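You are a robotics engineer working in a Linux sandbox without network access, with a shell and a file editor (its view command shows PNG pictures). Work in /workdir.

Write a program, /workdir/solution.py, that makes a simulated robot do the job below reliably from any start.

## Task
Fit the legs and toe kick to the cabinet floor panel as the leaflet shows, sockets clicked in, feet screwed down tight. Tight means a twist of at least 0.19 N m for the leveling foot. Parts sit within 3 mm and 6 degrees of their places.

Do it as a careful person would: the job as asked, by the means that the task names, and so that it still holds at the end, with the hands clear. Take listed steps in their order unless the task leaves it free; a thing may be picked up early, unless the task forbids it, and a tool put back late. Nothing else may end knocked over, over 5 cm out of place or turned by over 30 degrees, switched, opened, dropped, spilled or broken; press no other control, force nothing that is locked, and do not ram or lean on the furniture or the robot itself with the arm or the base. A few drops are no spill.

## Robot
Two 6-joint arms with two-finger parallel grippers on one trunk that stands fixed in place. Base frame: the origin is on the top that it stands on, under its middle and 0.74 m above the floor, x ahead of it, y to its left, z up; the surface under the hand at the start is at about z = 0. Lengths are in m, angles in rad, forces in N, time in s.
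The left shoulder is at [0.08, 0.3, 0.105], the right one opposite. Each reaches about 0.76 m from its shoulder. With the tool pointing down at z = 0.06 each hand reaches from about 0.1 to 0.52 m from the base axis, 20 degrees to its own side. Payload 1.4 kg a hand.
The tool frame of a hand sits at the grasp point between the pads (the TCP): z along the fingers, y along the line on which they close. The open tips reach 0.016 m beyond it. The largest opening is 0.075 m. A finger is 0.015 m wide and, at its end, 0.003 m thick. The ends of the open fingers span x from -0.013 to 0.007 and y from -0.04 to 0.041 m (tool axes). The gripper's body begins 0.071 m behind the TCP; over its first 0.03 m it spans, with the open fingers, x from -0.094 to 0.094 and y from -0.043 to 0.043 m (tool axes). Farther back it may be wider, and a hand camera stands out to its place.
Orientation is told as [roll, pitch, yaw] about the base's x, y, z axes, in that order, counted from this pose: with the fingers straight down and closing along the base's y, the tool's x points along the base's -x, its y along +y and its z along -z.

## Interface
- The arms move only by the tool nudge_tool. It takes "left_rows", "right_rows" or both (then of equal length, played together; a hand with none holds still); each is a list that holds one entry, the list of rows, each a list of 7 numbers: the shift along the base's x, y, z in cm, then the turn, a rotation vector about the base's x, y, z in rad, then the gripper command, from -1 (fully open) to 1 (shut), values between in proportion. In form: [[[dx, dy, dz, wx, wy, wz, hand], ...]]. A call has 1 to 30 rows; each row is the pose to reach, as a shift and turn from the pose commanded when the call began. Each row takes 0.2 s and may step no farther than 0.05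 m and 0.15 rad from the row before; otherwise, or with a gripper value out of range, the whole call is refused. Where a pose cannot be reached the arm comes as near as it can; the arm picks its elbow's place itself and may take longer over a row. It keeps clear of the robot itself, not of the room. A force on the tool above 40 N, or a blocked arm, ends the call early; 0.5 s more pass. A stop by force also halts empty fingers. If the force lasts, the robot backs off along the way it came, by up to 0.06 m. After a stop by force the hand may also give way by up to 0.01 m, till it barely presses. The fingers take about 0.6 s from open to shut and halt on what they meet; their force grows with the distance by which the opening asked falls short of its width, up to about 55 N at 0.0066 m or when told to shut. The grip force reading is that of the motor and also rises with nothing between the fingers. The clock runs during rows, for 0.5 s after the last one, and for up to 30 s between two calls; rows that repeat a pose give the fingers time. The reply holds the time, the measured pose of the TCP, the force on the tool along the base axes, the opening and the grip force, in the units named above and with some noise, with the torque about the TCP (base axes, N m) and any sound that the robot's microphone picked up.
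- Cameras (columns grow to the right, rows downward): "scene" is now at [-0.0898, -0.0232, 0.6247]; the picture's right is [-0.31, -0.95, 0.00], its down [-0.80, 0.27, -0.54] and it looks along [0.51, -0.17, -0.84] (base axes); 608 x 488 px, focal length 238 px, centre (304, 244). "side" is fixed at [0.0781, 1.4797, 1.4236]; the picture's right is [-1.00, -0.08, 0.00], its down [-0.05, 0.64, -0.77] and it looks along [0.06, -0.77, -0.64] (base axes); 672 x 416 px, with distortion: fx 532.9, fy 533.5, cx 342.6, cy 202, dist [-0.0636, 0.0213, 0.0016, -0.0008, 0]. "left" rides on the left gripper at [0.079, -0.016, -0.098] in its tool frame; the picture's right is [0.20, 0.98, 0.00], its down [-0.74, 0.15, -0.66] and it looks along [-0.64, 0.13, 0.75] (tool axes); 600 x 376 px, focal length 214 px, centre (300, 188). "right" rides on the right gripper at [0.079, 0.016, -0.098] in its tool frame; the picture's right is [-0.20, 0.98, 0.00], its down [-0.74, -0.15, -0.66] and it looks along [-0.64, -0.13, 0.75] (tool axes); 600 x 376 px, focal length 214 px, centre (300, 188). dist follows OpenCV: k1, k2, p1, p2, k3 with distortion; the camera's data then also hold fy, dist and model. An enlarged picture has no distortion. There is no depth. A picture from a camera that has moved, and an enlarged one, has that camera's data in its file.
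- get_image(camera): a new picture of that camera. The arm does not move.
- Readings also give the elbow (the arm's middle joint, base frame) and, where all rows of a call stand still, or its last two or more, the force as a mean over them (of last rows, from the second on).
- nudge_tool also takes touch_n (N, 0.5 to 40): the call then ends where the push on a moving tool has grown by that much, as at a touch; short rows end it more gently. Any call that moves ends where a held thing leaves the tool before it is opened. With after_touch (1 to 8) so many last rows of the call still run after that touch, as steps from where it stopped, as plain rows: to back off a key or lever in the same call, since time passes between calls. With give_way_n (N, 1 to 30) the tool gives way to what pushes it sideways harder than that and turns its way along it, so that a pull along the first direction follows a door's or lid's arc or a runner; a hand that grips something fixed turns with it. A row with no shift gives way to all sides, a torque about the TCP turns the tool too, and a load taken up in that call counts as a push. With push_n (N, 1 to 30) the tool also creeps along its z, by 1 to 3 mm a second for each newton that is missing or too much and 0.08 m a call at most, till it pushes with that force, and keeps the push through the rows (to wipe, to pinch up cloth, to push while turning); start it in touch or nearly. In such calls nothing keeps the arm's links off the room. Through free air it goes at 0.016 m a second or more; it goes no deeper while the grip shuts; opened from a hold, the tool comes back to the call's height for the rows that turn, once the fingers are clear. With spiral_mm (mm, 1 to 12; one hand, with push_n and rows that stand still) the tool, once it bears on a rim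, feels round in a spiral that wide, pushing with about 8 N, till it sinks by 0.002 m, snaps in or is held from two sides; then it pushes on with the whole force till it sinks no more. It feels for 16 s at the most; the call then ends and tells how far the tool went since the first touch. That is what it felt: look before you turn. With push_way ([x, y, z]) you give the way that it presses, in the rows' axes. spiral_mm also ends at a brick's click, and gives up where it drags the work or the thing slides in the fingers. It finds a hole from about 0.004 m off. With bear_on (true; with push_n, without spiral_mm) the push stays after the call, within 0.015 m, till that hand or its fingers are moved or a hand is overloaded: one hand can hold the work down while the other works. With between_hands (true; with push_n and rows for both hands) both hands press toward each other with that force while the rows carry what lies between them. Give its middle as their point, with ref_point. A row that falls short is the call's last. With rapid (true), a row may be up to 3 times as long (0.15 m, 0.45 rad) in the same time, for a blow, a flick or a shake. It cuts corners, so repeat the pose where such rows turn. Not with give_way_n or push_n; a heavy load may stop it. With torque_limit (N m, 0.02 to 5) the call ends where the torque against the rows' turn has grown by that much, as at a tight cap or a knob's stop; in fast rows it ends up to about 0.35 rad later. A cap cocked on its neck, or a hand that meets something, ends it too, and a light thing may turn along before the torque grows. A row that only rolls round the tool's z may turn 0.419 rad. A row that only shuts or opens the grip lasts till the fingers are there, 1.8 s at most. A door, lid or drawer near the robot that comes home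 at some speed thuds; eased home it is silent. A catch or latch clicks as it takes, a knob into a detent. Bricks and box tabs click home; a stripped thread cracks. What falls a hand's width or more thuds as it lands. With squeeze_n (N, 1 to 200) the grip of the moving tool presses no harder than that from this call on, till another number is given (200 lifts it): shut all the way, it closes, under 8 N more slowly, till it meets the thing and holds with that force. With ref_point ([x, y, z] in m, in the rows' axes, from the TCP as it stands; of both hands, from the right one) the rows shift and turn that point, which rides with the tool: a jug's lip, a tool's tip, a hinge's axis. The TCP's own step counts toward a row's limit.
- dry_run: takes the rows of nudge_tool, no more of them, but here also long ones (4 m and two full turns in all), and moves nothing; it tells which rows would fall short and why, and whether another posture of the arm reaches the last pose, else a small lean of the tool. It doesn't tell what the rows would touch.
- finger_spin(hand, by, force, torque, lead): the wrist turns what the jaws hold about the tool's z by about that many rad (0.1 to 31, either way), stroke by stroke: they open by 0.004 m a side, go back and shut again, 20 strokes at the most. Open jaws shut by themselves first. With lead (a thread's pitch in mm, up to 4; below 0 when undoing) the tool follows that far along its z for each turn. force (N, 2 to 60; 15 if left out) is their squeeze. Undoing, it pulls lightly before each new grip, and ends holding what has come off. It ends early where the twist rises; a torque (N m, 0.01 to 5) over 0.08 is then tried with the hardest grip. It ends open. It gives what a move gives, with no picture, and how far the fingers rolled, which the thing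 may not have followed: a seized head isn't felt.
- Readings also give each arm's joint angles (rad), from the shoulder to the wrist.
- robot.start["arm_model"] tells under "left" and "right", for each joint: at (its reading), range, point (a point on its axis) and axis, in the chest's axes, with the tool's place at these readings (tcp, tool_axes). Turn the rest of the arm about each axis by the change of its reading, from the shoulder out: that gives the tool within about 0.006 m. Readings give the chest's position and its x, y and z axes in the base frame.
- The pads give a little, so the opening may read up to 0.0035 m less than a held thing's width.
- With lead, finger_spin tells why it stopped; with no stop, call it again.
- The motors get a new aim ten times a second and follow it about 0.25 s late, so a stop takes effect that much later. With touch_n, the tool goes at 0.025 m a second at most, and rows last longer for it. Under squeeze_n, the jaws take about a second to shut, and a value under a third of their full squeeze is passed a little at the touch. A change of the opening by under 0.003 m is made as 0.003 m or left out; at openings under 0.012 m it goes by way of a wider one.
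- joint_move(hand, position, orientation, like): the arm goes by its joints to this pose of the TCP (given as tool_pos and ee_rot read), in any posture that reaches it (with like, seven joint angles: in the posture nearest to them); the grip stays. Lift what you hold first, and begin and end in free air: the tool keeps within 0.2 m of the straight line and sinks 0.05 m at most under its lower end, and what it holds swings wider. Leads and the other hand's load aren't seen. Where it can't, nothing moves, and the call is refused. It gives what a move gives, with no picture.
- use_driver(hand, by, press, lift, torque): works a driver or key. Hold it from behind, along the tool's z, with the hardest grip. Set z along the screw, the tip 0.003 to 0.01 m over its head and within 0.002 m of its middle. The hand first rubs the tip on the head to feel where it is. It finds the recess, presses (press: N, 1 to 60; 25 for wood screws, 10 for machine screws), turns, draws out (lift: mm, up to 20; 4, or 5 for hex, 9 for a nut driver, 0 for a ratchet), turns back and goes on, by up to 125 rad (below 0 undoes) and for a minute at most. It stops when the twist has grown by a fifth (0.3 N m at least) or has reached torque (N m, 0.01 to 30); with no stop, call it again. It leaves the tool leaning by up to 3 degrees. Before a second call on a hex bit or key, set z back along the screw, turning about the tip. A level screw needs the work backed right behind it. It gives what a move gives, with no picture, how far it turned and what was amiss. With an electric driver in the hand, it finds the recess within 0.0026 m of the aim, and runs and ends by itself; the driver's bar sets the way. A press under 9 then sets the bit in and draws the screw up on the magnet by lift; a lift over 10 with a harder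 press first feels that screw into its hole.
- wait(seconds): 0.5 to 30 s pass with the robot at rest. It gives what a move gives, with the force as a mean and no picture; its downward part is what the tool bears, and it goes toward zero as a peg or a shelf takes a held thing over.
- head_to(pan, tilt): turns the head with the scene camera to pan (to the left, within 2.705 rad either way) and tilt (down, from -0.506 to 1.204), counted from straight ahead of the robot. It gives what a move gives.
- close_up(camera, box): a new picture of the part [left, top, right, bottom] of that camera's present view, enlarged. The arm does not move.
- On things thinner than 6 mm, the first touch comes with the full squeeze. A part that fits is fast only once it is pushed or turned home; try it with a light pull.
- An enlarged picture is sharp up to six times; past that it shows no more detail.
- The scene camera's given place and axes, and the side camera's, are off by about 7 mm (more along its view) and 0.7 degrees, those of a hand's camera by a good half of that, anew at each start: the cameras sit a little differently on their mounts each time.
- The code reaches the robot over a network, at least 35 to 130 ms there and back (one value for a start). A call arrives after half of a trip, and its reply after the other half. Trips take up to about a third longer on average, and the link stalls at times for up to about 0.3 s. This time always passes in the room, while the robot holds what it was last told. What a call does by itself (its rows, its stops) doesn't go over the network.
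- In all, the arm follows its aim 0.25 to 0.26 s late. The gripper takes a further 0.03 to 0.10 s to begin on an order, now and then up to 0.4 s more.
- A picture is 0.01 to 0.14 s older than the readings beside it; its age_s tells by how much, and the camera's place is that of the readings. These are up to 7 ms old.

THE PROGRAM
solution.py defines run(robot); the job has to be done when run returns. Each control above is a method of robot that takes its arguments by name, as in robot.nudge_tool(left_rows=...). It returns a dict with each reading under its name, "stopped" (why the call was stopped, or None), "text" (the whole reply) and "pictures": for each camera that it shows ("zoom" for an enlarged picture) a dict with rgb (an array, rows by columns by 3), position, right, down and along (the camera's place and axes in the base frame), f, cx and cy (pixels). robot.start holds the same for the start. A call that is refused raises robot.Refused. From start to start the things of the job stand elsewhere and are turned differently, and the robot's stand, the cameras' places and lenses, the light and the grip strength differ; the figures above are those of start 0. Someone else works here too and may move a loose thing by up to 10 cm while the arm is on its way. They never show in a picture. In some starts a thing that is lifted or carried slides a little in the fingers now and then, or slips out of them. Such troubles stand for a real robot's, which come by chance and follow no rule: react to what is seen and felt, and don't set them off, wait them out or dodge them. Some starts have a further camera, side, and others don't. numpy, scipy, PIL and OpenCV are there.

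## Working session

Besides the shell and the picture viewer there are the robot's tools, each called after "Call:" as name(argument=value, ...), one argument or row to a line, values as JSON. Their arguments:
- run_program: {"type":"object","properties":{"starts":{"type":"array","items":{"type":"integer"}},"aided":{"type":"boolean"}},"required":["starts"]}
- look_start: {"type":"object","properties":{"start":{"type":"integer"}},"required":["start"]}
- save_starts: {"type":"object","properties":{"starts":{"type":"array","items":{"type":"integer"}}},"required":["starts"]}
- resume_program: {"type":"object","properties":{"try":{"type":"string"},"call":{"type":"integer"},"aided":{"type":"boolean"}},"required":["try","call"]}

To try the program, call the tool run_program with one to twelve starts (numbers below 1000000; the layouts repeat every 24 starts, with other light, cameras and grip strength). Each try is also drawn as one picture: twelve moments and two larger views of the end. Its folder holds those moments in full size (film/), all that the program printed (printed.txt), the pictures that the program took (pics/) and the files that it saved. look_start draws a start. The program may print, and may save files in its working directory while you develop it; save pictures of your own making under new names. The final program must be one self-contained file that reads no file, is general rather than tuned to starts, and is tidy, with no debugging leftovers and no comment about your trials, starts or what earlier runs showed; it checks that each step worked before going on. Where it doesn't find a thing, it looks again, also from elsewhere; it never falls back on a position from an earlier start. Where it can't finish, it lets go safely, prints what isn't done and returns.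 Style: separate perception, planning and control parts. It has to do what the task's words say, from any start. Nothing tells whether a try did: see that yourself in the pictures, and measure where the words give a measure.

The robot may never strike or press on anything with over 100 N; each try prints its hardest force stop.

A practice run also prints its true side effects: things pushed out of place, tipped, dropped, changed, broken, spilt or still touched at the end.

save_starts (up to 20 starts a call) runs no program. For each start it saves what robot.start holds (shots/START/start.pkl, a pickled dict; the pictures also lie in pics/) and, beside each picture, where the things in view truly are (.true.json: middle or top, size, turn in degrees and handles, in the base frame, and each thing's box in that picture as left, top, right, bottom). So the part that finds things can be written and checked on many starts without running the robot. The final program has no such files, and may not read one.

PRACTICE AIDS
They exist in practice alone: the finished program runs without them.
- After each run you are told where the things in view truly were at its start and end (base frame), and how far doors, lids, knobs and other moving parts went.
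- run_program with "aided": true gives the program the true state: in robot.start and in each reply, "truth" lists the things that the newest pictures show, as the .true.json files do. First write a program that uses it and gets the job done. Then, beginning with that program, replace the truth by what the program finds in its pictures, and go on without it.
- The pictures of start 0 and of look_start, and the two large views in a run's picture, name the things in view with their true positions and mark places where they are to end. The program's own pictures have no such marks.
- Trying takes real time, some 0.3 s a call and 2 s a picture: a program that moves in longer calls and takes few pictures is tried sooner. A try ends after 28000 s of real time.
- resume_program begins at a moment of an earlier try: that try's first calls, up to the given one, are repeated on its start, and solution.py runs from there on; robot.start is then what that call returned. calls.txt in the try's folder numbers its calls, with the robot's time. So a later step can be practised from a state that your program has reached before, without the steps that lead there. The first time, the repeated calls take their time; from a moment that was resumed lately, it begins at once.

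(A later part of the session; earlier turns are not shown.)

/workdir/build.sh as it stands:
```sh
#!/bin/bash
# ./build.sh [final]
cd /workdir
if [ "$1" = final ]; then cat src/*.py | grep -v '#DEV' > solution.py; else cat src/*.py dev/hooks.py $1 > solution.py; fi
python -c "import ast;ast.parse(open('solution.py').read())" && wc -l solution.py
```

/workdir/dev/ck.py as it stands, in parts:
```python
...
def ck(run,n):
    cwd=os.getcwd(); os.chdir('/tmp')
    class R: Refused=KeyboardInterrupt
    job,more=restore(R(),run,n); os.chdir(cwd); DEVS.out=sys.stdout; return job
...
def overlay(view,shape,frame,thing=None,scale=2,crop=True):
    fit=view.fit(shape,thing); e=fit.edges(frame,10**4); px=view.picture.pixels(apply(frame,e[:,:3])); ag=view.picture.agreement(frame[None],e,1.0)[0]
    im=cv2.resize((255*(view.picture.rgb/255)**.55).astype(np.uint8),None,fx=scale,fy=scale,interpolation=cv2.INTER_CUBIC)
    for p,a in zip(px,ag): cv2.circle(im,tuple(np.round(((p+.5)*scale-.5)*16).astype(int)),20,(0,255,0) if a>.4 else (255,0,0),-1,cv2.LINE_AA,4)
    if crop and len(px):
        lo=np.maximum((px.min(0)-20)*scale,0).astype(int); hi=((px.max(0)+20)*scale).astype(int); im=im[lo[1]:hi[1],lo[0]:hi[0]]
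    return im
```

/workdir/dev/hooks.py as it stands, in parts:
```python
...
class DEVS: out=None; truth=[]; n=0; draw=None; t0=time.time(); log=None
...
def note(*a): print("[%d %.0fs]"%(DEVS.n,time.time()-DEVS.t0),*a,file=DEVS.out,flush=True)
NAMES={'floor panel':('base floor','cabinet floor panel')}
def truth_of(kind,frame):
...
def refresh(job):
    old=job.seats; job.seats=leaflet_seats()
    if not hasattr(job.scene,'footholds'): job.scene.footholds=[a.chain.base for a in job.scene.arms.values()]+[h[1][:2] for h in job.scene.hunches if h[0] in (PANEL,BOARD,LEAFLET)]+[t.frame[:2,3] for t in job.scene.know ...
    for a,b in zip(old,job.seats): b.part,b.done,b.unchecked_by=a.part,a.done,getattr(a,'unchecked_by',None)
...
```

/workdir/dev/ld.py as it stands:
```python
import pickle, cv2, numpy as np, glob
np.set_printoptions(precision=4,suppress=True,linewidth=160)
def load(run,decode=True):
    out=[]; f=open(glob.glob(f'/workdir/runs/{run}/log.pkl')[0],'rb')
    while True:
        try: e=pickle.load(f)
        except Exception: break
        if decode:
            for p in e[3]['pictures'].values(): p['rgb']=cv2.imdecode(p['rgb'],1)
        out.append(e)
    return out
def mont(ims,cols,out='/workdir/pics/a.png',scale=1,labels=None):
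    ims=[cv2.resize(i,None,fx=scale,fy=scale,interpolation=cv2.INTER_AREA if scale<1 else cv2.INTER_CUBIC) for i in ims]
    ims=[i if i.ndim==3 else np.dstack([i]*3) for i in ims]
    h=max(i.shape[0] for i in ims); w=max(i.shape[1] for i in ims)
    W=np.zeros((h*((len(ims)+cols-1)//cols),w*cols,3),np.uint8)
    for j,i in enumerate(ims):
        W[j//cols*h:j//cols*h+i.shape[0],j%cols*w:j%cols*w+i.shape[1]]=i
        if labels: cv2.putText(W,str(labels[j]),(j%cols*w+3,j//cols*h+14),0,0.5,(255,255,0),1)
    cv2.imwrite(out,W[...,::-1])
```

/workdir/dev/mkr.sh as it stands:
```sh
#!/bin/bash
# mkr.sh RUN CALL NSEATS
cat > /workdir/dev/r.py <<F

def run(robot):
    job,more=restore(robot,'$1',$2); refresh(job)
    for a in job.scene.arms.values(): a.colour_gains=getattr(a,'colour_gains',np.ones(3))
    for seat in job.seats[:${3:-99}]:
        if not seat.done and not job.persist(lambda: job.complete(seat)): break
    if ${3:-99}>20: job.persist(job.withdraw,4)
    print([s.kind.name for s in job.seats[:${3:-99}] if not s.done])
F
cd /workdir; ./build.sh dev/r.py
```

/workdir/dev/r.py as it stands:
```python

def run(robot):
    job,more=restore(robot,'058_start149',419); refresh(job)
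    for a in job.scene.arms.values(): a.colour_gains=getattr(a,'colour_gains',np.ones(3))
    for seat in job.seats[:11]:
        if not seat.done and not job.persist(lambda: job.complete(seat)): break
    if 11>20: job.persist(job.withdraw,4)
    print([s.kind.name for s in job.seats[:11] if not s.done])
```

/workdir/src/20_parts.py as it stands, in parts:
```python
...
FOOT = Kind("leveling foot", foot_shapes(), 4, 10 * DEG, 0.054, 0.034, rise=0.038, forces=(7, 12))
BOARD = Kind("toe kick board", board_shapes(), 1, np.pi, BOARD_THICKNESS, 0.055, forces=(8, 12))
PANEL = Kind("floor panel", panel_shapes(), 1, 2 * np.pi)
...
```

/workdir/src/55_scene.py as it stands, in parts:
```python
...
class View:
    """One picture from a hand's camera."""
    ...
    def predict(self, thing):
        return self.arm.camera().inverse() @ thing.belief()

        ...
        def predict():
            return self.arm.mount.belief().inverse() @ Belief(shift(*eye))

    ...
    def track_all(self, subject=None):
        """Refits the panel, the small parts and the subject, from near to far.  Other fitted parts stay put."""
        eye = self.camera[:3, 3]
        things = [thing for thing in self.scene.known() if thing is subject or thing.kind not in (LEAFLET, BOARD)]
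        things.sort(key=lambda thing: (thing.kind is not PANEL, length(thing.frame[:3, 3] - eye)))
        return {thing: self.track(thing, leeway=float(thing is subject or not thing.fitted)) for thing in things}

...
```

```bash
cd /workdir && grep -E "lined|FITTED|SETBACK|pushed|aside|track (toe|floor)|move right" runs/061_start149/out.txt | awk '/aside/{f=1} f' | cut -c1-190 | sed 's/toe kick board/B/; s/floor panel/P/; s/ F \[.*w / w /' | tail -62
```

```text
[452 103s]     track P q 0.88 n 68 s 5.5 d 0.23 [ 292 -172    1] True err [-8.4 -2.8  0.8] yaw -0.3 tilt 0/0.2
[452 103s]     track B q 0.65 n 80 s 1.4 d 0.17 [ 390 -174   57] True err [-7.7 -3.9 -0.4] yaw -0.2 tilt 0/0.1
[453 104s]     track P q 0.85 n 68 s 1.7 d 0.23 [ 292 -172    0] True err [-8.4 -3.1  0.5] yaw -0.2 tilt 0/0.2
[453 104s]     track B q 0.67 n 80 s 0.2 d 0.17 [ 390 -174   57] True err [-7.5 -3.9 -0.5] yaw -0.2 tilt 0/0.2
[454 108s]   move right t 798.3 tool [ 389.7 -178.8  106.9] lead [ -3 -18 -48  34  -7  -5] w 0.0118  
[455 110s]   move right t 799.7 tool [ 388.8 -179.3   87. ] lead [  0 -24 -74  64  -6  -3] w 0.0118  
[456 114s]   move right t 801.9 tool [ 388.  -179.7   81.9] lead [ -1 -28  -8  -8  -8   0] w 0.0118  
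[457 117s]   move right t 803.0 tool [ 388.4 -178.8   83. ] lead [-1 31 23 19 20 -2] w 0.0118  
[458 119s]   move right t 804.0 tool [ 388.7 -179.3   83.2] lead [0 5 4 4 3 0] w 0.0118  
[458 119s]    pushed 8 [-1.05 -0.98 -2.   -3.85  5.9  -1.09] 
[459 120s]     track P q 0.74 n 117 s 3.3 d 0.40 [ 292 -172    0] True err [-8.4 -2.7  0.5] yaw -0.2 tilt 0/0.1
[459 120s]     track B q 0.83 n 185 s 0.9 d 0.39 [ 389 -172   24] True err [-7.5 -2.7 -0.9] yaw -0.2 tilt 0/0.4
[460 122s]     track B q 0.86 n 92 s 0.9 d 0.39 [ 390 -173   23] True err [-7.4 -3.1 -1.6] yaw -0.3 tilt 0/0.4
[460 122s]    aside True [14.05 -0.3  58.4 ] [-0.69 -0.67 -2.25] TRUE [-1.8 -1.   0. ] 0
[461 124s]     track P q 0.84 n 62 s 0.6 d 0.20 [ 292 -172    1] True err [-8.3 -2.7  0.5] yaw -0.3 tilt 0/0.2
[461 124s]     track B q 0.87 n 78 s 3.4 d 0.17 [ 389 -174   23] True err [-8.  -4.2 -1.6] yaw -0.3 tilt 0/0.3
[462 125s]     track P q 0.84 n 62 s 1.0 d 0.20 [ 292 -172    0] True err [-8.3 -2.9  0.4] yaw -0.2 tilt 0/0.2
[462 125s]     track B q 0.89 n 79 s 1.0 d 0.17 [ 389 -174   23] True err [-8.  -4.2 -1.6] yaw -0.4 tilt 0/0.4
[462 125s]    lined up [-1.41 -1.72 -2.39  3.33  7.2  -2.36] TRUE [-1.8 -1.   0. ] 0
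[463 133s]   move right t 808.6 tool [ 389.6 -179.2   88.7] lead [ -2  -6  23 -21  -6   0] w 0.0118  
[464 136s]   move right t 810.0 tool [ 389.2 -178.9   86.5] lead [  0 -26  -5  -7  -1   1] w 0.0118  
[465 137s]     track P q 0.75 n 117 s 2.3 d 0.40 [ 292 -172    1] True err [-8.3 -2.7  0.5] yaw -0.1 tilt 0/0.1
[465 137s]     track B q 0.84 n 188 s 0.9 d 0.39 [ 390 -172   27] True err [-7.4 -2.3 -1.2] yaw -0.0 tilt 1/0.1
[466 139s]     track B q 0.87 n 92 s 1.1 d 0.39 [ 390 -172   26] True err [-7.2 -2.5 -1.7] yaw 0.0 tilt 1/0.1
[466 139s]    aside True [13.96 -0.15 58.72] [-0.52 -0.19  0.68] TRUE [-1.8 -1.   3. ] 1
[467 140s]     track P q 0.87 n 63 s 0.8 d 0.20 [ 292 -172    0] True err [-8.2 -2.7  0.4] yaw -0.2 tilt 0/0.2
[467 140s]     track B q 0.87 n 78 s 3.2 d 0.17 [ 389 -174   27] True err [-7.7 -3.6 -1.3] yaw -0.2 tilt 1/0.1
[468 142s]     track P q 0.88 n 63 s 0.8 d 0.20 [ 292 -172    0] True err [-8.3 -2.8  0.4] yaw -0.2 tilt 0/0.2
[468 142s]     track B q 0.86 n 78 s 0.6 d 0.17 [ 389 -174   27] True err [-7.7 -3.5 -1.3] yaw -0.2 tilt 1/0.1
[468 142s]    lined up [-1.16 -1.41  0.89 -3.11  3.26  1.24] TRUE [-1.8 -1.   3. ] 1
[469 148s]   move right t 814.4 tool [ 389.  -179.3   87.9] lead [  2 -23  13 -28  -1   2] w 0.0118  
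[470 150s]   move right t 815.8 tool [ 389.6 -178.9   87. ] lead [  0 -25  -2  -8  -3  -1] w 0.0118  
[471 150s]     track P q 0.75 n 116 s 1.8 d 0.40 [ 292 -172    1] True err [-8.3 -2.7  0.5] yaw -0.2 tilt 0/0.1
[471 151s]     track B q 0.83 n 193 s 0.5 d 0.39 [ 391 -172   28] True err [-7.7 -1.7 -0.1] yaw -0.1 tilt 1/0.3
[472 152s]     track B q 0.87 n 94 s 2.0 d 0.39 [ 391 -172   27] True err [-7.5 -2.2 -0.7] yaw -0.1 tilt 1/0.4
[472 152s]    aside True [13.57 -0.15 58.48] [0.1  0.08 1.61] TRUE [-0.8 -1.   3. ] 1
[473 153s]     track P q 0.85 n 62 s 0.8 d 0.20 [ 292 -172    0] True err [-8.2 -2.7  0.4] yaw -0.2 tilt 0/0.2
[473 153s]     track B q 0.87 n 78 s 2.3 d 0.17 [ 390 -174   27] True err [-7.7 -3.5 -0.8] yaw -0.2 tilt 1/0.3
[474 155s]     track P q 0.85 n 62 s 0.7 d 0.20 [ 292 -172    0] True err [-8.3 -2.8  0.4] yaw -0.2 tilt 0/0.2
[474 155s]     track B q 0.85 n 78 s 0.6 d 0.17 [ 390 -173   27] True err [-7.7 -3.4 -0.8] yaw -0.2 tilt 1/0.3
[474 155s]    lined up [ 0.06 -1.3   1.44 -2.79 -1.99 -0.19] TRUE [-0.8 -1.   3. ] 1
[475 161s]   move right t 820.3 tool [ 389.4 -178.    89.7] lead [ -3 -22  17 -32  -4  -1] w 0.0118  
[476 162s]   move right t 821.6 tool [ 389.5 -178.6   85.8] lead [ -1 -22 -10  -2  -2   0] w 0.0118  
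[477 163s]     track P q 0.78 n 116 s 1.6 d 0.40 [ 292 -172    1] True err [-8.3 -2.7  0.5] yaw -0.2 tilt 0/0.1
[477 163s]     track B q 0.84 n 192 s 0.4 d 0.39 [ 391 -171   27] True err [-7.7 -2.3 -0.1] yaw -0.1 tilt 1/0.5
[478 164s]     track B q 0.86 n 93 s 1.2 d 0.39 [ 391 -171   26] True err [-7.6 -2.6 -0.7] yaw -0.1 tilt 1/0.5
[478 164s]    aside True [13.26 -0.13 58.41] [0.03 0.59 0.62] TRUE [-0.8  0.   2. ] 1
[479 165s]     track P q 0.84 n 62 s 0.4 d 0.20 [ 292 -172    0] True err [-8.2 -2.7  0.4] yaw -0.2 tilt 0/0.2
[479 165s]     track B q 0.88 n 78 s 1.8 d 0.17 [ 390 -173   27] True err [-7.9 -3.7 -0.4] yaw -0.3 tilt 1/0.4
[480 166s]     track P q 0.86 n 62 s 0.9 d 0.20 [ 292 -172    0] True err [-8.2 -2.8  0.4] yaw -0.2 tilt 0/0.2
[480 166s]     track B q 0.85 n 78 s 0.4 d 0.17 [ 390 -173   27] True err [-8.  -3.7 -0.4] yaw -0.3 tilt 1/0.4
[480 166s]    lined up [-0.13 -0.5   0.86 -0.53 -4.01 -0.54] TRUE [-0.8  0.   2. ] 1
[481 168s]   move right t 824.4 tool [ 391.  -178.2   87. ] lead [ -3 -16   3  -9  -3  -3] w 0.0357  
[482 169s]   move right t 825.7 tool [ 391.2 -176.1  129.6] lead [  -8  -17  173 -181   -4   -3] w 0.0357  
[484 175s]   move right t 834.3 tool [ 349.9 -318.1  160.1] lead [  348   346  -297   206  -329 -1064] w 0.0747  
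[485 175s]     track B q 0.82 n 232 s 1.0 d 0.28 [ 390 -173   25] True err [-7.1 -3.9  0.7] yaw -0.5 tilt 4/2.9
[486 176s]     track B q 0.79 n 80 s 6.7 d 0.28 [ 390 -172   24] True err [-6.8 -3.2  0.1] yaw -0.5 tilt 4/3.2
[487 178s]   move right t 837.4 tool [ 235.2 -404.8  199.7] lead [ 566  215    5 -292   42 -401] w 0.0747  
[488 178s]   move right t 838.3 tool [ 192.6 -451.6  202.4] lead [216   8   8  15 -57 198] w 0.0747  
[490 181s]     track B q 0.79 n 260 s 1.0 d 0.43 [ 390 -173   24] True err [-7.2 -3.5  0.2] yaw -0.4 tilt 4/3.1
[491 182s]     track B q 0.78 n 151 s 3.9 d 0.43 [ 389 -172   24] True err [-7.5 -3.4  0.3] yaw -0.2 tilt 4/3.3
[491 182s] FITTED B [-0.51  0.36 -1.5   0.37 58.23 -0.51] TRUE [ 0.2  0.  -1. ] 4
```

```bash
cd /workdir && for d in 046_start1081 049_start110 050_start122 052_start122 053_start139 058_start148; do echo == $d; grep -E "gripped|  move |LOST" runs/$d/out.txt | grep -B4 "LOST" | sed 's/lead.* w / w /' | cut -c1-130 | grep -v "^--"; done; cat src/40_vision.py
```

```text
== 046_start1081
[266 665s]   move right t 506.2 tool [ 97.2 -80.7  24.4]  w 0.0643  
[267 666s]   move right t 507.5 tool [ 97.3 -81.3  22.7]  w 0.046  
[267 666s] gripped 0.046 0.049
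[268 668s]   move right t 509.5 tool [ 97.4 -81.8  65. ]  w 0.0  STOP row 4 (right hand): the held thing left the tool; the comman
[268 668s] LOST kick board clip 0.0
== 049_start110
[224 573s]   move left t 433.7 tool [405.3 157.3  24.4]  w 0.0647  
[225 575s]   move left t 435.4 tool [405.3 157.1  24. ]  w 0.0469  
[225 575s] gripped 0.0469 0.049
[226 577s]   move left t 437.4 tool [405.1 157.3  62.1]  w 0.0  STOP row 4 (left hand): the held thing left the tool; the commande
[226 577s] LOST kick board clip 0.0
== 050_start122
[487 942s]   move right t 775.8 tool [ 343.5 -219.2  116.3]  w 0.011  
[488 949s]   move right t 779.0 tool [ 342.9 -218.9  117. ]  w 0.011  
[489 955s]   move right t 782.2 tool [ 342.4 -216.5  117.9]  w 0.011  
[492 966s]   move right t 786.8 tool [ 347.8 -215.5  117.3]  w 0.0  STOP row 14 (right hand): the held thing left the tool; the co
[492 966s] LOST toe kick board 0.0
== 052_start122
[488 880s] gripped 0.0118 0.012
[489 882s]   move right t 721.3 tool [305.9  30.1  99.5]  w 0.0118  
[490 888s]   move right t 725.1 tool [283.   -8.7 201.3]  w 0.0118  
[491 891s]   move right t 726.9 tool [257.  -59.2 226.6]  w 0.0  STOP row 7 (right hand): the held thing left the tool; the comman
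[491 891s] LOST toe kick board 0.0
== 053_start139
[259 588s]   move left t 432.7 tool [491.6 171.9  22. ]  w 0.0462  
[259 588s] gripped 0.0462 0.049
[260 590s]   move left t 434.1 tool [489.7 171.5  64. ]  w 0.0471  
[261 592s]   move left t 435.5 tool [487.5 170.2  66.7]  w 0.0  STOP row 1 (left hand): the held thing left the tool; the commande
[261 592s] LOST kick board clip 0.0
[292 645s]   move right t 487.8 tool [ 96.7 -99.7  22.8]  w 0.0638  
[293 647s]   move right t 489.5 tool [ 97.1 -99.8  22.1]  w 0.0473  
[293 647s] gripped 0.0473 0.049
[294 648s]   move right t 490.9 tool [  97.3 -101.4   64. ]  w 0.0  STOP row 4 (right hand): the held thing left the tool; the com
[294 648s] LOST kick board clip 0.0
[466 987s]   move right t 745.2 tool [350.9  78.1  63.6]  w 0.0359  
[467 989s]   move right t 746.4 tool [350.1  78.3  63.2]  w 0.0117  
[467 989s] gripped 0.0117 0.012
[468 990s]   move right t 748.1 tool [350.   79.1 116.9]  w 0.0  STOP row 3 (right hand): the held thing left the tool; the comman
[468 990s] LOST toe kick board 0.0
== 058_start148
[393 855s]   move right t 684.8 tool [358.8  76.   64.1]  w 0.0359  
[394 856s]   move right t 686.0 tool [358.3  75.9  63.6]  w 0.0116  
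[394 856s] gripped 0.0116 0.012
[395 858s]   move right t 687.8 tool [358.5  77.  117. ]  w 0.0  STOP row 3 (right hand): the held thing left the tool; the comman
[395 858s] LOST toe kick board 0.0


# ======================================================================================
# Perception: edge models in single pictures.  Poses here are in the camera's frame.
# ======================================================================================

class Picture:
    def __init__(self, rgb, focal, centre):
        self.rgb, self.focal, self.centre = rgb, focal, np.asarray(centre, float)
        self.size = np.array(rgb.shape[1::-1])
        self.smooth = cv2.GaussianBlur(rgb.astype(np.float32), (0, 0), 0.8)
        self.light = cv2.GaussianBlur(self.smooth.mean(axis=2), (0, 0), 3) + 20
        self.noise, self.fields = None, {}
        self.fields[0] = self.thin_edges()

    @classmethod
    def of(cls, data, gains=1.0):
        return cls(data["rgb"] * np.float32(gains), data["f"], (data["cx"] - 0.5, data["cy"] - 0.5))

    def thin_edges(self):
        """Per pixel: the doubled-angle direction of the edge there, with a length that saturates at 1."""
        dx, dy = (cv2.Sobel(self.smooth, cv2.CV_32F, *order, scale=0.125) for order in ((1, 0), (0, 1)))
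        xx, yy, xy = (dx * dx).mean(axis=2), (dy * dy).mean(axis=2), (dx * dy).mean(axis=2)
        slope, doubled = np.sqrt(xx + yy), np.arctan2(2 * xy, xx - yy)
        contrast = slope / self.light
        self.noise = max(0.008, 2.2 * np.percentile(contrast, 35))
        across = np.dstack([np.cos(doubled / 2), np.sin(doubled / 2)])
        grid = np.dstack(np.meshgrid(*map(np.arange, self.size)))
        crest = (slope >= self.sample(slope, grid + across)) & (slope > self.sample(slope, grid - across))
        weight = crest * contrast ** 4 / (contrast ** 4 + self.noise ** 4)
        return np.dstack([weight * np.cos(doubled), weight * np.sin(doubled)]).astype(np.float32)

    def field(self, blur):
        if blur not in self.fields:
            self.fields[blur] = cv2.GaussianBlur(self.fields[0], (0, 0), blur) * np.float32(2.5 * blur)
        return self.fields[blur]

    @staticmethod
    def sample(image, pixels, border=cv2.BORDER_REPLICATE):
        pixels = np.clip(pixels, -1e3, 1e4).astype(np.float32)
        return cv2.remap(image, pixels[..., 0], pixels[..., 1], cv2.INTER_LINEAR, borderMode=border)

    def pixels(self, points):
        return points[..., :2] / np.maximum(points[..., 2:], 1e-3) * self.focal + self.centre

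    def rays(self, pixels):
        return np.c_[(np.asarray(pixels, float) - self.centre) / self.focal, np.ones(len(pixels))]

    def shows(self, points, border=4):
        pixels = self.pixels(points)
        return (points[..., 2] > 0.03) & np.all((pixels > border) & (pixels < self.size - 1 - border), axis=-1)

    def trace(self, frames, edges):
        """Where edge samples fall in the picture, and their directions there."""
        points = apply(frames, edges[:, :3])
        tangents = edges[:, 3:] @ np.swapaxes(frames[..., :3, :3], -1, -2)
        along = tangents[..., :2] * points[..., 2:] - points[..., :2] * tangents[..., 2:]
        return points, self.pixels(points), along / (length(along)[..., None] + 1e-12)

    def agreement(self, frames, edges, blur):
        """For each of a stack of poses and each sample: 1 on an edge that runs its way, 0 on none."""
        _, pixels, along = self.trace(frames, edges)
        field = self.sample(self.field(blur), pixels, cv2.BORDER_CONSTANT)
        a, b = along[..., 0], along[..., 1]
        return np.clip(field[..., 0] * (b * b - a * a) - field[..., 1] * 2 * a * b, -0.5, 1.0)

    def crossings(self, pixels, along, reach):
        """Signed distances to the edges that cross each sample's normal; infinite where there is none."""
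        normals = np.c_[along[:, 1], -along[:, 0]]
        steps = np.arange(-reach - 2, reach + 3)
        line = pixels[:, None] + steps[:, None] * normals[:, None]
        profile = np.mean([self.sample(self.smooth, line + k * along[:, None]) for k in range(-2, 3)], axis=0)
        slope = np.sqrt(np.mean((profile[:, 2:] - profile[:, :-2]) ** 2, axis=2)) / 2
        before, here, after = slope[:, :-2], slope[:, 1:-1], slope[:, 2:]
        grain = self.noise * self.sample(self.light, pixels[:, None])
        least = np.maximum(0.7 * grain, 0.25 * here.max(axis=1)[:, None])
        offsets = steps[2:-2] + 0.5 * (before - after) / np.minimum(before - 2 * here + after, -1e-9)
        return normals, np.where((here >= before) & (here > after) & (here > least), offsets, np.inf)

    def blue_only(self):
        red, green, blue = np.moveaxis(self.smooth, 2, 0)
        blueness = np.clip(((blue - red) / (blue + red + 20) - 0.08) / 0.12, 0, 1) * (blue > green)
        closed = cv2.morphologyEx(blueness.astype(np.float32), cv2.MORPH_CLOSE, np.ones((7, 7)))
        return Picture(np.dstack([200 * closed] * 3).astype(np.uint8), self.focal, self.centre)

    def colours_at(self, points):
        return self.sample(self.smooth, self.pixels(points)[None])[0]

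    def orange_at(self, points):
        red, green, _ = self.colours_at(points).T
        return (red - green) / (red + green + 10)

    def straight_lines(self, shortest):
        crests = (length(self.fields[0]) > 0.6).astype(np.uint8)
        lines = cv2.HoughLinesP(crests, 1, 0.5 * DEG, shortest // 2, minLineLength=shortest, maxLineGap=3)
        lines = np.zeros((0, 2, 2)) if lines is None else lines.reshape(-1, 2, 2).astype(float)
        return lines[np.argsort(-length(lines[:, 0] - lines[:, 1]))]


class Match:
    """A fitted pose, the information that the picture gives about it, and how well the edges agree."""

    def __init__(self, frame, information, pull, quality, count, surprise):
        self.frame, self.information, self.pull = frame, information, pull
        self.quality, self.count, self.surprise = quality, count, surprise

    @property
    def merit(self):
        return self.quality - 0.002 * self.surprise


class EdgeFit:
    """Fits one shape to one picture.  Blockers are (shape, pose, margin) of what may stand in front of it."""

    def __init__(self, picture, shape, blockers=()):
        self.picture, self.shape, self.blockers = picture, shape, blockers

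    def unblocked(self, points):
        seen = self.picture.shows(points)
        for shape, frame, margin in self.blockers:
            if not seen.any():
                break
            middle = apply(frame, shape.middle)[0]
            if length(np.cross(points[seen], middle) / length(points[seen])[:, None]).min() < shape.radius + margin:
                back = inverse(frame)
                seen[seen] = ~shape.hides(back[:3, 3], apply(back, points[seen]), margin)
        return seen

    def edges(self, frame, most=260):
        edges = self.shape.edges_from(inverse(frame)[:3, 3])
        edges = edges[self.unblocked(apply(frame, edges[:, :3]))]
        return edges[np.linspace(0, len(edges) - 1, min(most, len(edges))).astype(int)]

    def quality(self, frame, blur=1.0):
        edges = self.edges(frame)
        return (self.picture.agreement(frame[None], edges, blur).mean(), len(edges)) if len(edges) else (0.0, 0)

    def gradients(self, frame, points, normals):
        """How far each sample moves along its normal, in pixels, per unit step of the pose."""
        sideways = np.c_[normals, -(normals * points[:, :2]).sum(axis=1) / points[:, 2]]
        sideways *= self.picture.focal / points[:, 2:]
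        return np.c_[sideways, np.cross(points - frame[:3, 3], sideways)]

    def search(self, guess, spread, keep=4):
        """Promising poses within the prior, by sampling it ever more finely."""
        edges = self.edges(guess, 120)
        points, _, along = self.picture.trace(guess, edges)
        gradients = self.gradients(guess, points, np.c_[along[:, 1], -along[:, 0]])
        blur = np.sqrt(np.mean(np.sum(gradients @ spread * gradients, axis=1)))
        if blur < 1.0:
            return [guess]
        random, root, width = np.random.default_rng(0), np.linalg.cholesky(spread), 1.2
        parents, count = np.zeros((1, 6)), int(np.clip(150 * blur, 400, 2500))
        while True:
            draws = parents[np.arange(count) % len(parents)]
            draws[len(parents):] += width * random.normal(size=(count - len(parents), 6))
            level = float(np.clip(np.round(0.3 * blur * width), 1, 8))
            scores = self.picture.agreement(nudged(guess, draws @ root.T), edges, level).mean(axis=1)
            parents = draws[np.argsort(0.002 * np.sum(draws ** 2, axis=1) - scores)[:count // 16]]
            width *= 0.55
            if blur * width < 0.6:
                break
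        chosen = []
        for step in parents @ root.T:
            if len(chosen) < keep and all(np.abs(gradients @ (step - other)).mean() > 1.5 for other in chosen):
                chosen.append(step)
        return [nudged(guess, step) for step in chosen]

    def refine(self, frame, guess, spread):
        prior = np.linalg.inv(spread)
        for reach in (5, 3, 2):
            edges = self.edges(frame)
            if len(edges) < 12:
                return None
            points, pixels, along = self.picture.trace(frame, edges)
            normals, offsets = self.picture.crossings(pixels, along, reach)
            gradients = self.gradients(frame, points, normals)
            noise = (0.4 ** 2 + (0.15 * MM * self.picture.focal / points[:, 2]) ** 2) * max(1.0, len(edges) / 40)
            away, step = difference(frame, guess), np.zeros(6)
            for _ in range(4):
                errors = offsets - (gradients @ step)[:, None]
                errors = errors[np.arange(len(edges)), np.abs(errors).argmin(axis=1)]
                weights = 1 / (1 + (errors / (0.45 * reach)) ** 2) ** 2 / noise
                errors = np.where(np.isfinite(errors), errors, 0)
                information, pull = (gradients.T * weights) @ gradients, gradients.T @ (weights * errors)
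                change = np.linalg.solve(information + prior, pull - prior @ (away + step))
                step += change
            frame = nudged(frame, step)
        away = difference(frame, guess)
        return Match(frame, information, pull - information @ change, *self.quality(frame), away @ prior @ away)

    def best(self, guess, spread):
        if len(self.edges(guess)) < 12:
            return None
        spread = spread + variances([0.02 * MM] * 3, [0.01 * DEG] * 3)
        matches = [self.refine(start, guess, spread) for start in [guess] + self.search(guess, spread)]
        return max(filter(None, matches), key=lambda match: match.merit, default=None)

    def best_spin(self, frame, period):
        """The turn about the pose's own axis at which the edges agree best, if it stands out."""
        turns = np.arange(-period / 2, period / 2, 3 * DEG)
        scores = np.array([self.quality(frame @ spin(turn), 1.5)[0] for turn in turns])
        return turns[scores.argmax()] if scores.max() - np.median(scores) > 0.035 else None

    def slot_spin(self, frame):
        """The turn that puts a clip's slot where the picture is orange outside the ring, if it stands out."""
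        slot = np.vstack([solid.edges()[:, :3] for solid in CLIP.shape.solids[2:]])
        slot += 0.15 * (slot.mean(axis=0) - slot)
        least = 0.68 * np.median(self.picture.orange_at(apply(frame, ring(0.0225, 0.022))))
        turns, back, scores = np.arange(-180, 180, 4) * DEG, inverse(frame), []
        for points in apply(frame @ spin(turns), slot):
            telling = self.unblocked(points) & ~CLIP.probe.hides(back[:3, 3], apply(back, 2 * points), 1 * MM)
            scores.append(np.mean(telling * np.where(self.picture.orange_at(points) > least, 1, -1)))
        best = np.argmax(scores)
        rival = np.max(scores, where=abs(wrapped(turns - turns[best])) > 50 * DEG, initial=0)
        self.scores = np.round([scores[best], rival], 2)  #DEV
        return turns[best] if scores[best] > 0.15 + rival else None


def on_plane(picture, camera, pixels, height):
    """Where the sight lines through the pixels meet a level plane; camera is its pose in the room."""
    rays = picture.rays(pixels) @ camera[:3, :3].T
    return camera[:3, 3] + rays * ((height - camera[2, 3]) / np.minimum(rays[:, 2:], -1e-3))


def scan_patches(fit, camera, rests, centres, size):
    """Poses in the room, best first, at which the shape may lie in one of its resting poses on square patches."""
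    view, found = inverse(camera), []
    offsets = np.arange(-size / 2, size / 2, 2.5 * MM)
    grid = pose(position=np.array(list(itertools.product(offsets, offsets, [0.0]))))
    for centre, rest in itertools.product(centres, rests):
        middle = shift(*centre) @ rest
        edges = fit.shape.edges_from((inverse(middle) @ camera)[:3, 3])
        edges = edges[::1 + len(edges) // 70]
        scores = fit.picture.agreement(view @ grid @ middle, edges, 1.5).mean(axis=1)
        if scores.max() > 0.25:
            found.append((scores.max(), grid[scores.argmax()] @ middle))
    return [frame for _, frame in sorted(found, key=lambda item: -item[0])]


def scan_lines(fit, camera, rails, inside):
    """Poses in the room, best first, that lay a long level edge of the shape on a straight line in the picture.

    A rail is a resting pose that puts such an edge along the y axis, with that edge's height.
    """
    view, found = inverse(camera), []
    slides = pose(position=np.outer(np.arange(-0.2, 0.2, 4 * MM), Y))
    for line, (rest, height) in itertools.product(fit.picture.straight_lines(36)[:70], rails):
        ends = on_plane(fit.picture, camera, line, height)
        run, middle = ends[1] - ends[0], ends.mean(axis=0)
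        if not inside(middle) or length(run) > 0.45:
            continue
        for sense in (-1, 1):
            rail = shift(*middle[:2]) @ spin(np.arctan2(-sense * run[0], sense * run[1]))
            edges = fit.shape.edges_from((inverse(rail @ rest) @ camera)[:3, 3])[::2]
            if len(edges):
                frames = rail @ slides @ rest
                scores = fit.picture.agreement(view @ frames, edges, 2.0).mean(axis=1)
                found.append((scores.max(), frames[scores.argmax()]))
    return [frame for _, frame in sorted(found, key=lambda item: -item[0])]


def scan_label(blue, camera):
    """Poses in the room at which the panel may lie, going by its blue label, which the lettering may cut in two."""
    count, regions = cv2.connectedComponents((blue.rgb[..., 0] > 100).astype(np.uint8))
    pieces = [on_plane(blue, camera, np.argwhere(regions == region)[:, ::-1], PANEL_TOP) for region in range(1, count)]
    pieces = [piece[:, :2] for piece in pieces if len(piece) > 40 and length(piece).max() < 0.8]
    found = []
    for pair in itertools.combinations_with_replacement(pieces, 2):
        middle, sides, angle = cv2.minAreaRect((np.vstack(pair) / MM).astype(np.float32))
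        if 130 < max(sides) < 300 and 8 < min(sides) < 50:
            across = angle * DEG + (np.pi / 2 if sides[0] > sides[1] else 0)
            found += [shift(*np.multiply(middle, MM)) @ spin(across + turn) @ shift(-0.109) for turn in (0, np.pi)]
    return found
```

```bash
cd /workdir && dev/mkr.sh 058_start149 546 11
```

```text
2614 solution.py
```

Call:
resume_program(
  try="runs/058_start149",
  call=546,
  aided=true,
)

```text
start 149: the program ran to its end; ended at 1067 s after 133 calls; force stops 0; side effects: none; picture: runs/062_start149/film.png
truly, at the start (base frame, m): leg post middle [0.21, -0.425, 0.057], turned -90.0 degrees; leg post middle [0.28, -0.425, 0.057], turned -90.0 degrees; leg post middle [0.35, -0.425, 0.057], turned -90.0 degrees; leg post middle [0.42, -0.425, 0.057], turned -90.0 degrees; kick board clip middle [0.478, 0.166, 0.015], turned -56.0 degrees; kick board clip middle [0.413, 0.293, 0.015], turned -86.0 degrees; toe kick board middle [0.365, 0.08, 0.042], turned 0.0 degrees; leg socket middle [0.101, 0.083, 0.019], turned -59.0 degrees; leveling foot middle [0.103, -0.48, 0.02], turned -83.0 degrees; leg socket middle [0.192, 0.189, 0.019], turned -78.0 degrees; leveling foot middle [0.152, -0.577, 0.02], turned -52.0 degrees; leg socket middle [0.293, 0.154, 0.019], turned -87.0 degrees; leveling foot middle [0.31, -0.519, 0.02], turned -88.0 degrees; leg socket middle [0.29, 0.234, 0.019], turned -75.0 degrees; leveling foot middle [0.36, -0.615, 0.02], turned -52.0 degrees; screw box middle [0.359, -0.89, 0.298], turned -88.0 degrees
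truly, at the end (base frame, m): leg post middle [0.225, -0.304, 0.075], turned -91.0 degrees; leg post middle [0.225, -0.035, 0.075], turned 29.0 degrees; leg post middle [0.355, -0.304, 0.075], turned -90.0 degrees; leg post middle [0.355, -0.034, 0.075], turned -31.0 degrees; kick board clip middle [0.37, -0.305, 0.038], turned -90.0 degrees; kick board clip middle [0.37, -0.034, 0.038], turned -90.0 degrees; toe kick board middle [0.399, -0.17, 0.062], turned 90.0 degrees; leg socket middle [0.225, -0.304, 0.027], turned -91.0 degrees; leveling foot middle [0.103, -0.48, 0.02], turned -83.0 degrees; leg socket middle [0.355, -0.304, 0.027], turned 150.0 degrees; leveling foot middle [0.152, -0.577, 0.02], turned -52.0 degrees; leg socket middle [0.225, -0.035, 0.027], turned -91.0 degrees; leveling foot middle [0.31, -0.519, 0.02], turned -88.0 degrees; leg socket middle [0.355, -0.034, 0.027], turned -91.0 degrees; leveling foot middle [0.36, -0.615, 0.02], turned -52.0 degrees; cabinet floor panel middle [0.3, -0.169, 0.009], turned -90.0 degrees
Setback: the toe kick board doesn't sit in its place
[]
```

```bash
cd /workdir && grep -E "lined|FITTED|SETBACK|pushed|aside|CARRY|MOVED" runs/062_start149/out.txt | cut -c1-150 | sed 's/toe kick board/B/; s/floor panel/P/; s/ F \[.*w / w /'; grep -m3 "track toe" runs/062_start149/out.txt | cut -c1-150; grep -m2 "track floor" runs/062_start149/out.txt | cut -c1-150
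```

```text
[546 0s] CARRY right B [ 0.39 -0.17  0.02] [ 0.39 -0.17  0.03] True 3.0249876345796247 [-15.69  15.69  89.  ]
[566 32s]    aside True [-16.68   0.1   60.99] [ 0.61  0.28 43.01] TRUE [ 0.2  0.  44. ] 2
[573 48s]    aside True [-15.57  -0.21  60.44] [-0.79  0.54 30.3 ] TRUE [-0.8  0.  31. ] 1
[581 75s]    pushed 8 [-1.42 -2.15 -1.36 -9.88  9.12  0.52] 
[583 77s]    aside True [-14.56  -0.1   61.2 ] [-0.72 -1.32 -1.72] TRUE [-0.8 -2.  -1. ] 0
[585 79s]    lined up [ 0.29 -1.28 -1.17  6.02  5.54 -2.99] TRUE [-0.8 -2.  -1. ] 0
[589 93s]    aside True [-15.19  -0.09  60.83] [ 0.01 -1.42  0.83] TRUE [ 0.2 -2.   1. ] 1
[591 95s]    lined up [ 1.41 -1.92  0.83 -4.33  1.89 -1.05] TRUE [ 0.2 -2.   1. ] 1
[595 110s]    aside True [-15.13   0.02  60.79] [-0.54  0.45 -0.27] TRUE [-0.8 -1.   0. ] 0
[597 113s]    lined up [ 0.68 -0.18 -0.17  1.58  2.07 -1.57] TRUE [-0.8 -1.   0. ] 0
[608 128s] FITTED B [-0.37 -1.56 -1.93  0.18 68.38 -1.15] TRUE [ 0.2 -1.  -1. ] 4
[608 128s] SETBACK the B doesn't sit in its place 
[608 128s] CARRY right B [ 0.39 -0.17  0.02] [ 0.39 -0.17  0.03] True 3.4325795314047776 [-15.69  15.69  89.  ]
[629 163s]    aside True [-22.57   0.47  59.6 ] [ 2.65 -2.87 33.69] TRUE [ 2.2 -4.  34. ] 2
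[636 180s]    aside True [-20.72  -0.15  60.  ] [-1.66  1.03 30.3 ] TRUE [-2.8  0.  31. ] 1
[643 200s]    pushed 8 [ -1.52  -3.81  -1.56 -13.06   5.11  -0.49] 
[645 202s]    aside True [-19.06   0.5   59.59] [-1.17 -2.18 -0.74] TRUE [-1.8 -3.   0. ] 0
[647 204s]    lined up [-0.   -2.49 -0.6   3.75  3.18 -2.5 ] TRUE [-1.8 -3.   0. ] 0
[651 218s]    aside True [-20.83   0.17  59.72] [-0.24 -0.73  1.14] TRUE [-0.8 -2.   1. ] 1
[653 220s]    lined up [ 0.8  -1.5   1.45 -7.12  1.15 -4.81] TRUE [-0.8 -2.   1. ] 1
[657 232s]    aside True [-20.85   0.25  59.38] [-0.33 -0.84  1.22] TRUE [ 0.2 -2.   1. ] 0
[659 234s]    lined up [ 1.2  -1.26  1.42  2.19 -4.28  0.38] TRUE [ 0.2 -2.   1. ] 0
[663 244s]    aside True [-20.68   0.27  58.79] [-0.18 -0.33  2.91] TRUE [ 0.2 -2.   3. ] 0
[665 247s]    lined up [ 1.31 -0.88  3.14  1.42 -4.22  0.4 ] TRUE [ 0.2 -2.   3. ] 0
[679 270s] FITTED B [-0.75 -0.89 -1.53 -1.11 58.7   1.58] TRUE [ 0.2 -1.  -1. ] 4
[549 5s]     track toe kick board q 0.78 n 243 s 4.4 d 0.32 [ 389 -175   24] True err [-7.5 -9.8 -0.4] yaw -0.2 tilt 4/3.3
[550 5s]     track toe kick board q 0.64 n 90 s 3.2 d 0.32 [ 389 -175   24] True err [ -7.3 -10.3  -0.1] yaw -0.3 tilt 4/3.3
[552 8s]     track toe kick board q 0.78 n 154 s 2.6 d 0.32 [ 389 -175   24] True err [ -7.7 -10.1  -0.1] yaw -0.2 tilt 4/3.4
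[555 11s]     track floor panel q 0.87 n 129 s 3.1 d 0.28 [ 291 -173    1] True err [-9.4 -3.6  0.7] yaw -0.4 tilt 0/0.1
[558 14s]     track floor panel q 0.84 n 126 s 13.9 d 0.27 [ 292 -173   -1] True err [-7.9 -3.5 -0.5] yaw -0.3 tilt 0/0.4
```

```bash
cd /workdir && cat dev/ck.py dev/v.py | head -90; sed -n 1,16p runs/062_start149/out.txt | cut -c1-170
```

```text
# offline access to a checkpoint:  from ck import *; job=ck('035_start9',268)
import sys,glob,json,pickle,os,builtins,__main__
from ld import *
exec(''.join(open(f).read() for f in sorted(glob.glob('/workdir/src/*.py'))+['/workdir/dev/hooks.py']))
def ck(run,n):
    cwd=os.getcwd(); os.chdir('/tmp')
    class R: Refused=KeyboardInterrupt
    job,more=restore(R(),run,n); os.chdir(cwd); DEVS.out=sys.stdout; return job
def why(space,tools,rise):
    flat=tools.reshape(-1,4,4); P=space.arm.postures(raised(flat,np.array([[0],[.5],[1]])*rise))
    sl=space.arm.chain.slack(P); g=space.clearances(P.reshape(-1,6)).reshape(3,len(flat),-1)
    return P,sl,g
class Done(BaseException): pass
def replay(run,n,upto,draw=None,patch=None):
    """runs the job from checkpoint n on the logged replies"""
    L={e[0]:e for e in load(run,False) if n<e[0]<=upto}
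    class R:
        Refused=KeyboardInterrupt
        def __getattr__(s,k):
            def f(**kw):
                while DEVS.n in L and L[DEVS.n][1]!=k and k in('get_image','close_up'): 
                    e=L[DEVS.n]; [a.take(e[3]) for a in job.arms.values() if e[1]=='nudge_tool']; DEVS.n+=1
                if DEVS.n not in L: raise Done
                if L[DEVS.n][1]!=k:
                    DEVS.n-=1; j=max(i for i in L if i<=DEVS.n and L[i][1]=='nudge_tool'); return L[j][3] if k!='dry_run' else {'text':''}
                d=dict(L[DEVS.n][3]); d['pictures']={c:dict(p,rgb=cv2.imdecode(p['rgb'],1)) for c,p in d['pictures'].items()}; return d
            return f
    os.chdir('/tmp'); job,more=restore(R(),run,n); DEVS.out=sys.stdout; DEVS.draw=draw
    try:
        for seat in job.seats:
            if not seat.done: job.persist(lambda: job.complete(seat))
    except Done: pass
    return job
def overlay(view,shape,frame,thing=None,scale=2,crop=True):
    fit=view.fit(shape,thing); e=fit.edges(frame,10**4); px=view.picture.pixels(apply(frame,e[:,:3])); ag=view.picture.agreement(frame[None],e,1.0)[0]
    im=cv2.resize((255*(view.picture.rgb/255)**.55).astype(np.uint8),None,fx=scale,fy=scale,interpolation=cv2.INTER_CUBIC)
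    for p,a in zip(px,ag): cv2.circle(im,tuple(np.round(((p+.5)*scale-.5)*16).astype(int)),20,(0,255,0) if a>.4 else (255,0,0),-1,cv2.LINE_AA,4)
    if crop and len(px):
        lo=np.maximum((px.min(0)-20)*scale,0).astype(int); hi=((px.max(0)+20)*scale).astype(int); im=im[lo[1]:hi[1],lo[0]:hi[0]]
    return im
import sys; from ld import *
L=load(sys.argv[1]); ns=[int(a) for a in sys.argv[3:]]
P=[(e[0],list(e[3]['pictures'].values())[0]['rgb']) for e in L if e[1] in('get_image','close_up') and (not ns or e[0] in ns)]
c=int(sys.argv[2]); mont([p[1] for p in P],c,scale=min(1,2.7/c),labels=[p[0] for p in P])
[546 0s] checkpoint 546 []
[546 0s] CARRY right toe kick board [ 0.39 -0.17  0.02] [ 0.39 -0.17  0.03] True 3.0249876345796247 [-15.69  15.69  89.  ]
[547 2s]   move left t 907.5 tool [191.2 450.8 195.9] lead [1309  161   87 -503  -59  159] F [2.3, -0.9, -1.8] T [0.05, -0.05, 0.08] w 0.075  
[548 4s]   move right t 909.9 tool [ 322.4 -346.   191.4] lead [-756   -6 -110  340  -14  398] F [1.6, -0.4, 3.7] T [0.08, 0.15, -0.03] w 0.075  
[549 5s]     track leg post q 0.64 n 145 s 1.2 d 0.26 [ 346 -307   22] True err [-8.8 -3.1 -0. ] yaw -0.6 tilt 0/0.1
[549 5s]     track toe kick board q 0.78 n 243 s 4.4 d 0.32 [ 389 -175   24] True err [-7.5 -9.8 -0.4] yaw -0.2 tilt 4/3.3
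[550 5s]     track leg post q 0.75 n 134 s 0.4 d 0.26 [ 346 -307   22] True err [-8.6 -3.4  0.3] yaw -0.6 tilt 0/0.1
[550 5s]     track toe kick board q 0.64 n 90 s 3.2 d 0.32 [ 389 -175   24] True err [ -7.3 -10.3  -0.1] yaw -0.3 tilt 4/3.3
[551 7s]   move right t 913.0 tool [309.2 -93.9 184.7] lead [ -592   -76   -38   148   158 -1494] F [0.3, -0.6, 3.3] T [-0.12, 0.08, 0.03] w 0.075  
[552 8s]     track leg post q 0.62 n 145 s 10.4 d 0.28 [347 -35  22] True err [-8.5 -1.6  0.4] yaw 0.5 tilt 0/0.3
[552 8s]     track toe kick board q 0.78 n 154 s 2.6 d 0.32 [ 389 -175   24] True err [ -7.7 -10.1  -0.1] yaw -0.2 tilt 4/3.4
[553 9s]     track leg post q 0.72 n 145 s 2.0 d 0.28 [347 -37  23] True err [-7.7 -3.1  0.7] yaw 0.4 tilt 0/0.3
[553 9s]     track toe kick board q 0.68 n 78 s 2.3 d 0.32 [ 389 -175   24] True err [ -7.4 -10.3  -0.1] yaw -0.2 tilt 4/3.5
[554 10s]   move right t 915.8 tool [ 392.3 -173.5  130.5] lead [ 424 -537  387 -476  224 -532] F [-5.6, -0.4, -2.5] T [-0.06, -0.09, 0.02] w 0.036  
[555 11s]     track floor panel q 0.87 n 129 s 3.1 d 0.28 [ 291 -173    1] True err [-9.4 -3.6  0.7] yaw -0.4 tilt 0/0.1
[555 11s]     track toe kick board q 0.85 n 144 s 2.2 d 0.23 [ 389 -175   24] True err [ -7.7 -10.2   0.1] yaw -0.4 tilt 4/3.4
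```

```bash
cd /workdir/dev && cat > o1.py <<'E'
from ck import *
ims=[]
def draw(tag,view,thing,m,extra):
    if thing.kind is BOARD and DEVS.n in (549,550,552,553):
        ims.append(overlay(view,thing.shape,m.frame,thing,scale=1,crop=False))
import io,contextlib as cl
L={e[0]:e for e in load('062_start149',False)}
job=ck('058_start149',546); refresh(job); DEVS.out=open('/dev/null','w')
for n in (549,550,552,553):
    d=L[n][3]; p=list(d['pictures'].values())[0]; p=dict(p,rgb=cv2.imdecode(p['rgb'],1))
    v=View(job.scene,'right',p); job.scene.arms['right'].opening=0.075
    v.track_all(); b=job.scene.board
    ims.append(overlay(v,b.shape,v.predict(b).frame,b,scale=1,crop=False))
    print([t for t in d['truth'] if 'toe' in t['name']])
im=np.vstack([np.hstack(ims[:2]),np.hstack(ims[2:])]); cv2.imwrite('/workdir/pics/a.png',im[...,::-1])
E
python o1.py | cut -c1-300
```

```text
[{'name': 'toe kick board', 'centre': [0.399, -0.165, 0.062], 'size': [0.38, 0.012, 0.076], 'yaw': 90.0, 'tilt': 4, 'foot_top_z': [0.023, 0.1]}]
[{'name': 'toe kick board', 'centre': [0.399, -0.165, 0.062], 'size': [0.38, 0.012, 0.076], 'yaw': 90.0, 'tilt': 4, 'foot_top_z': [0.023, 0.1]}]
[{'name': 'toe kick board', 'centre': [0.399, -0.165, 0.062], 'size': [0.38, 0.012, 0.076], 'yaw': 90.0, 'tilt': 4, 'foot_top_z': [0.023, 0.1]}]
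[{'name': 'toe kick board', 'centre': [0.399, -0.165, 0.062], 'size': [0.38, 0.012, 0.076], 'yaw': 90.0, 'tilt': 4, 'foot_top_z': [0.023, 0.1]}]
```

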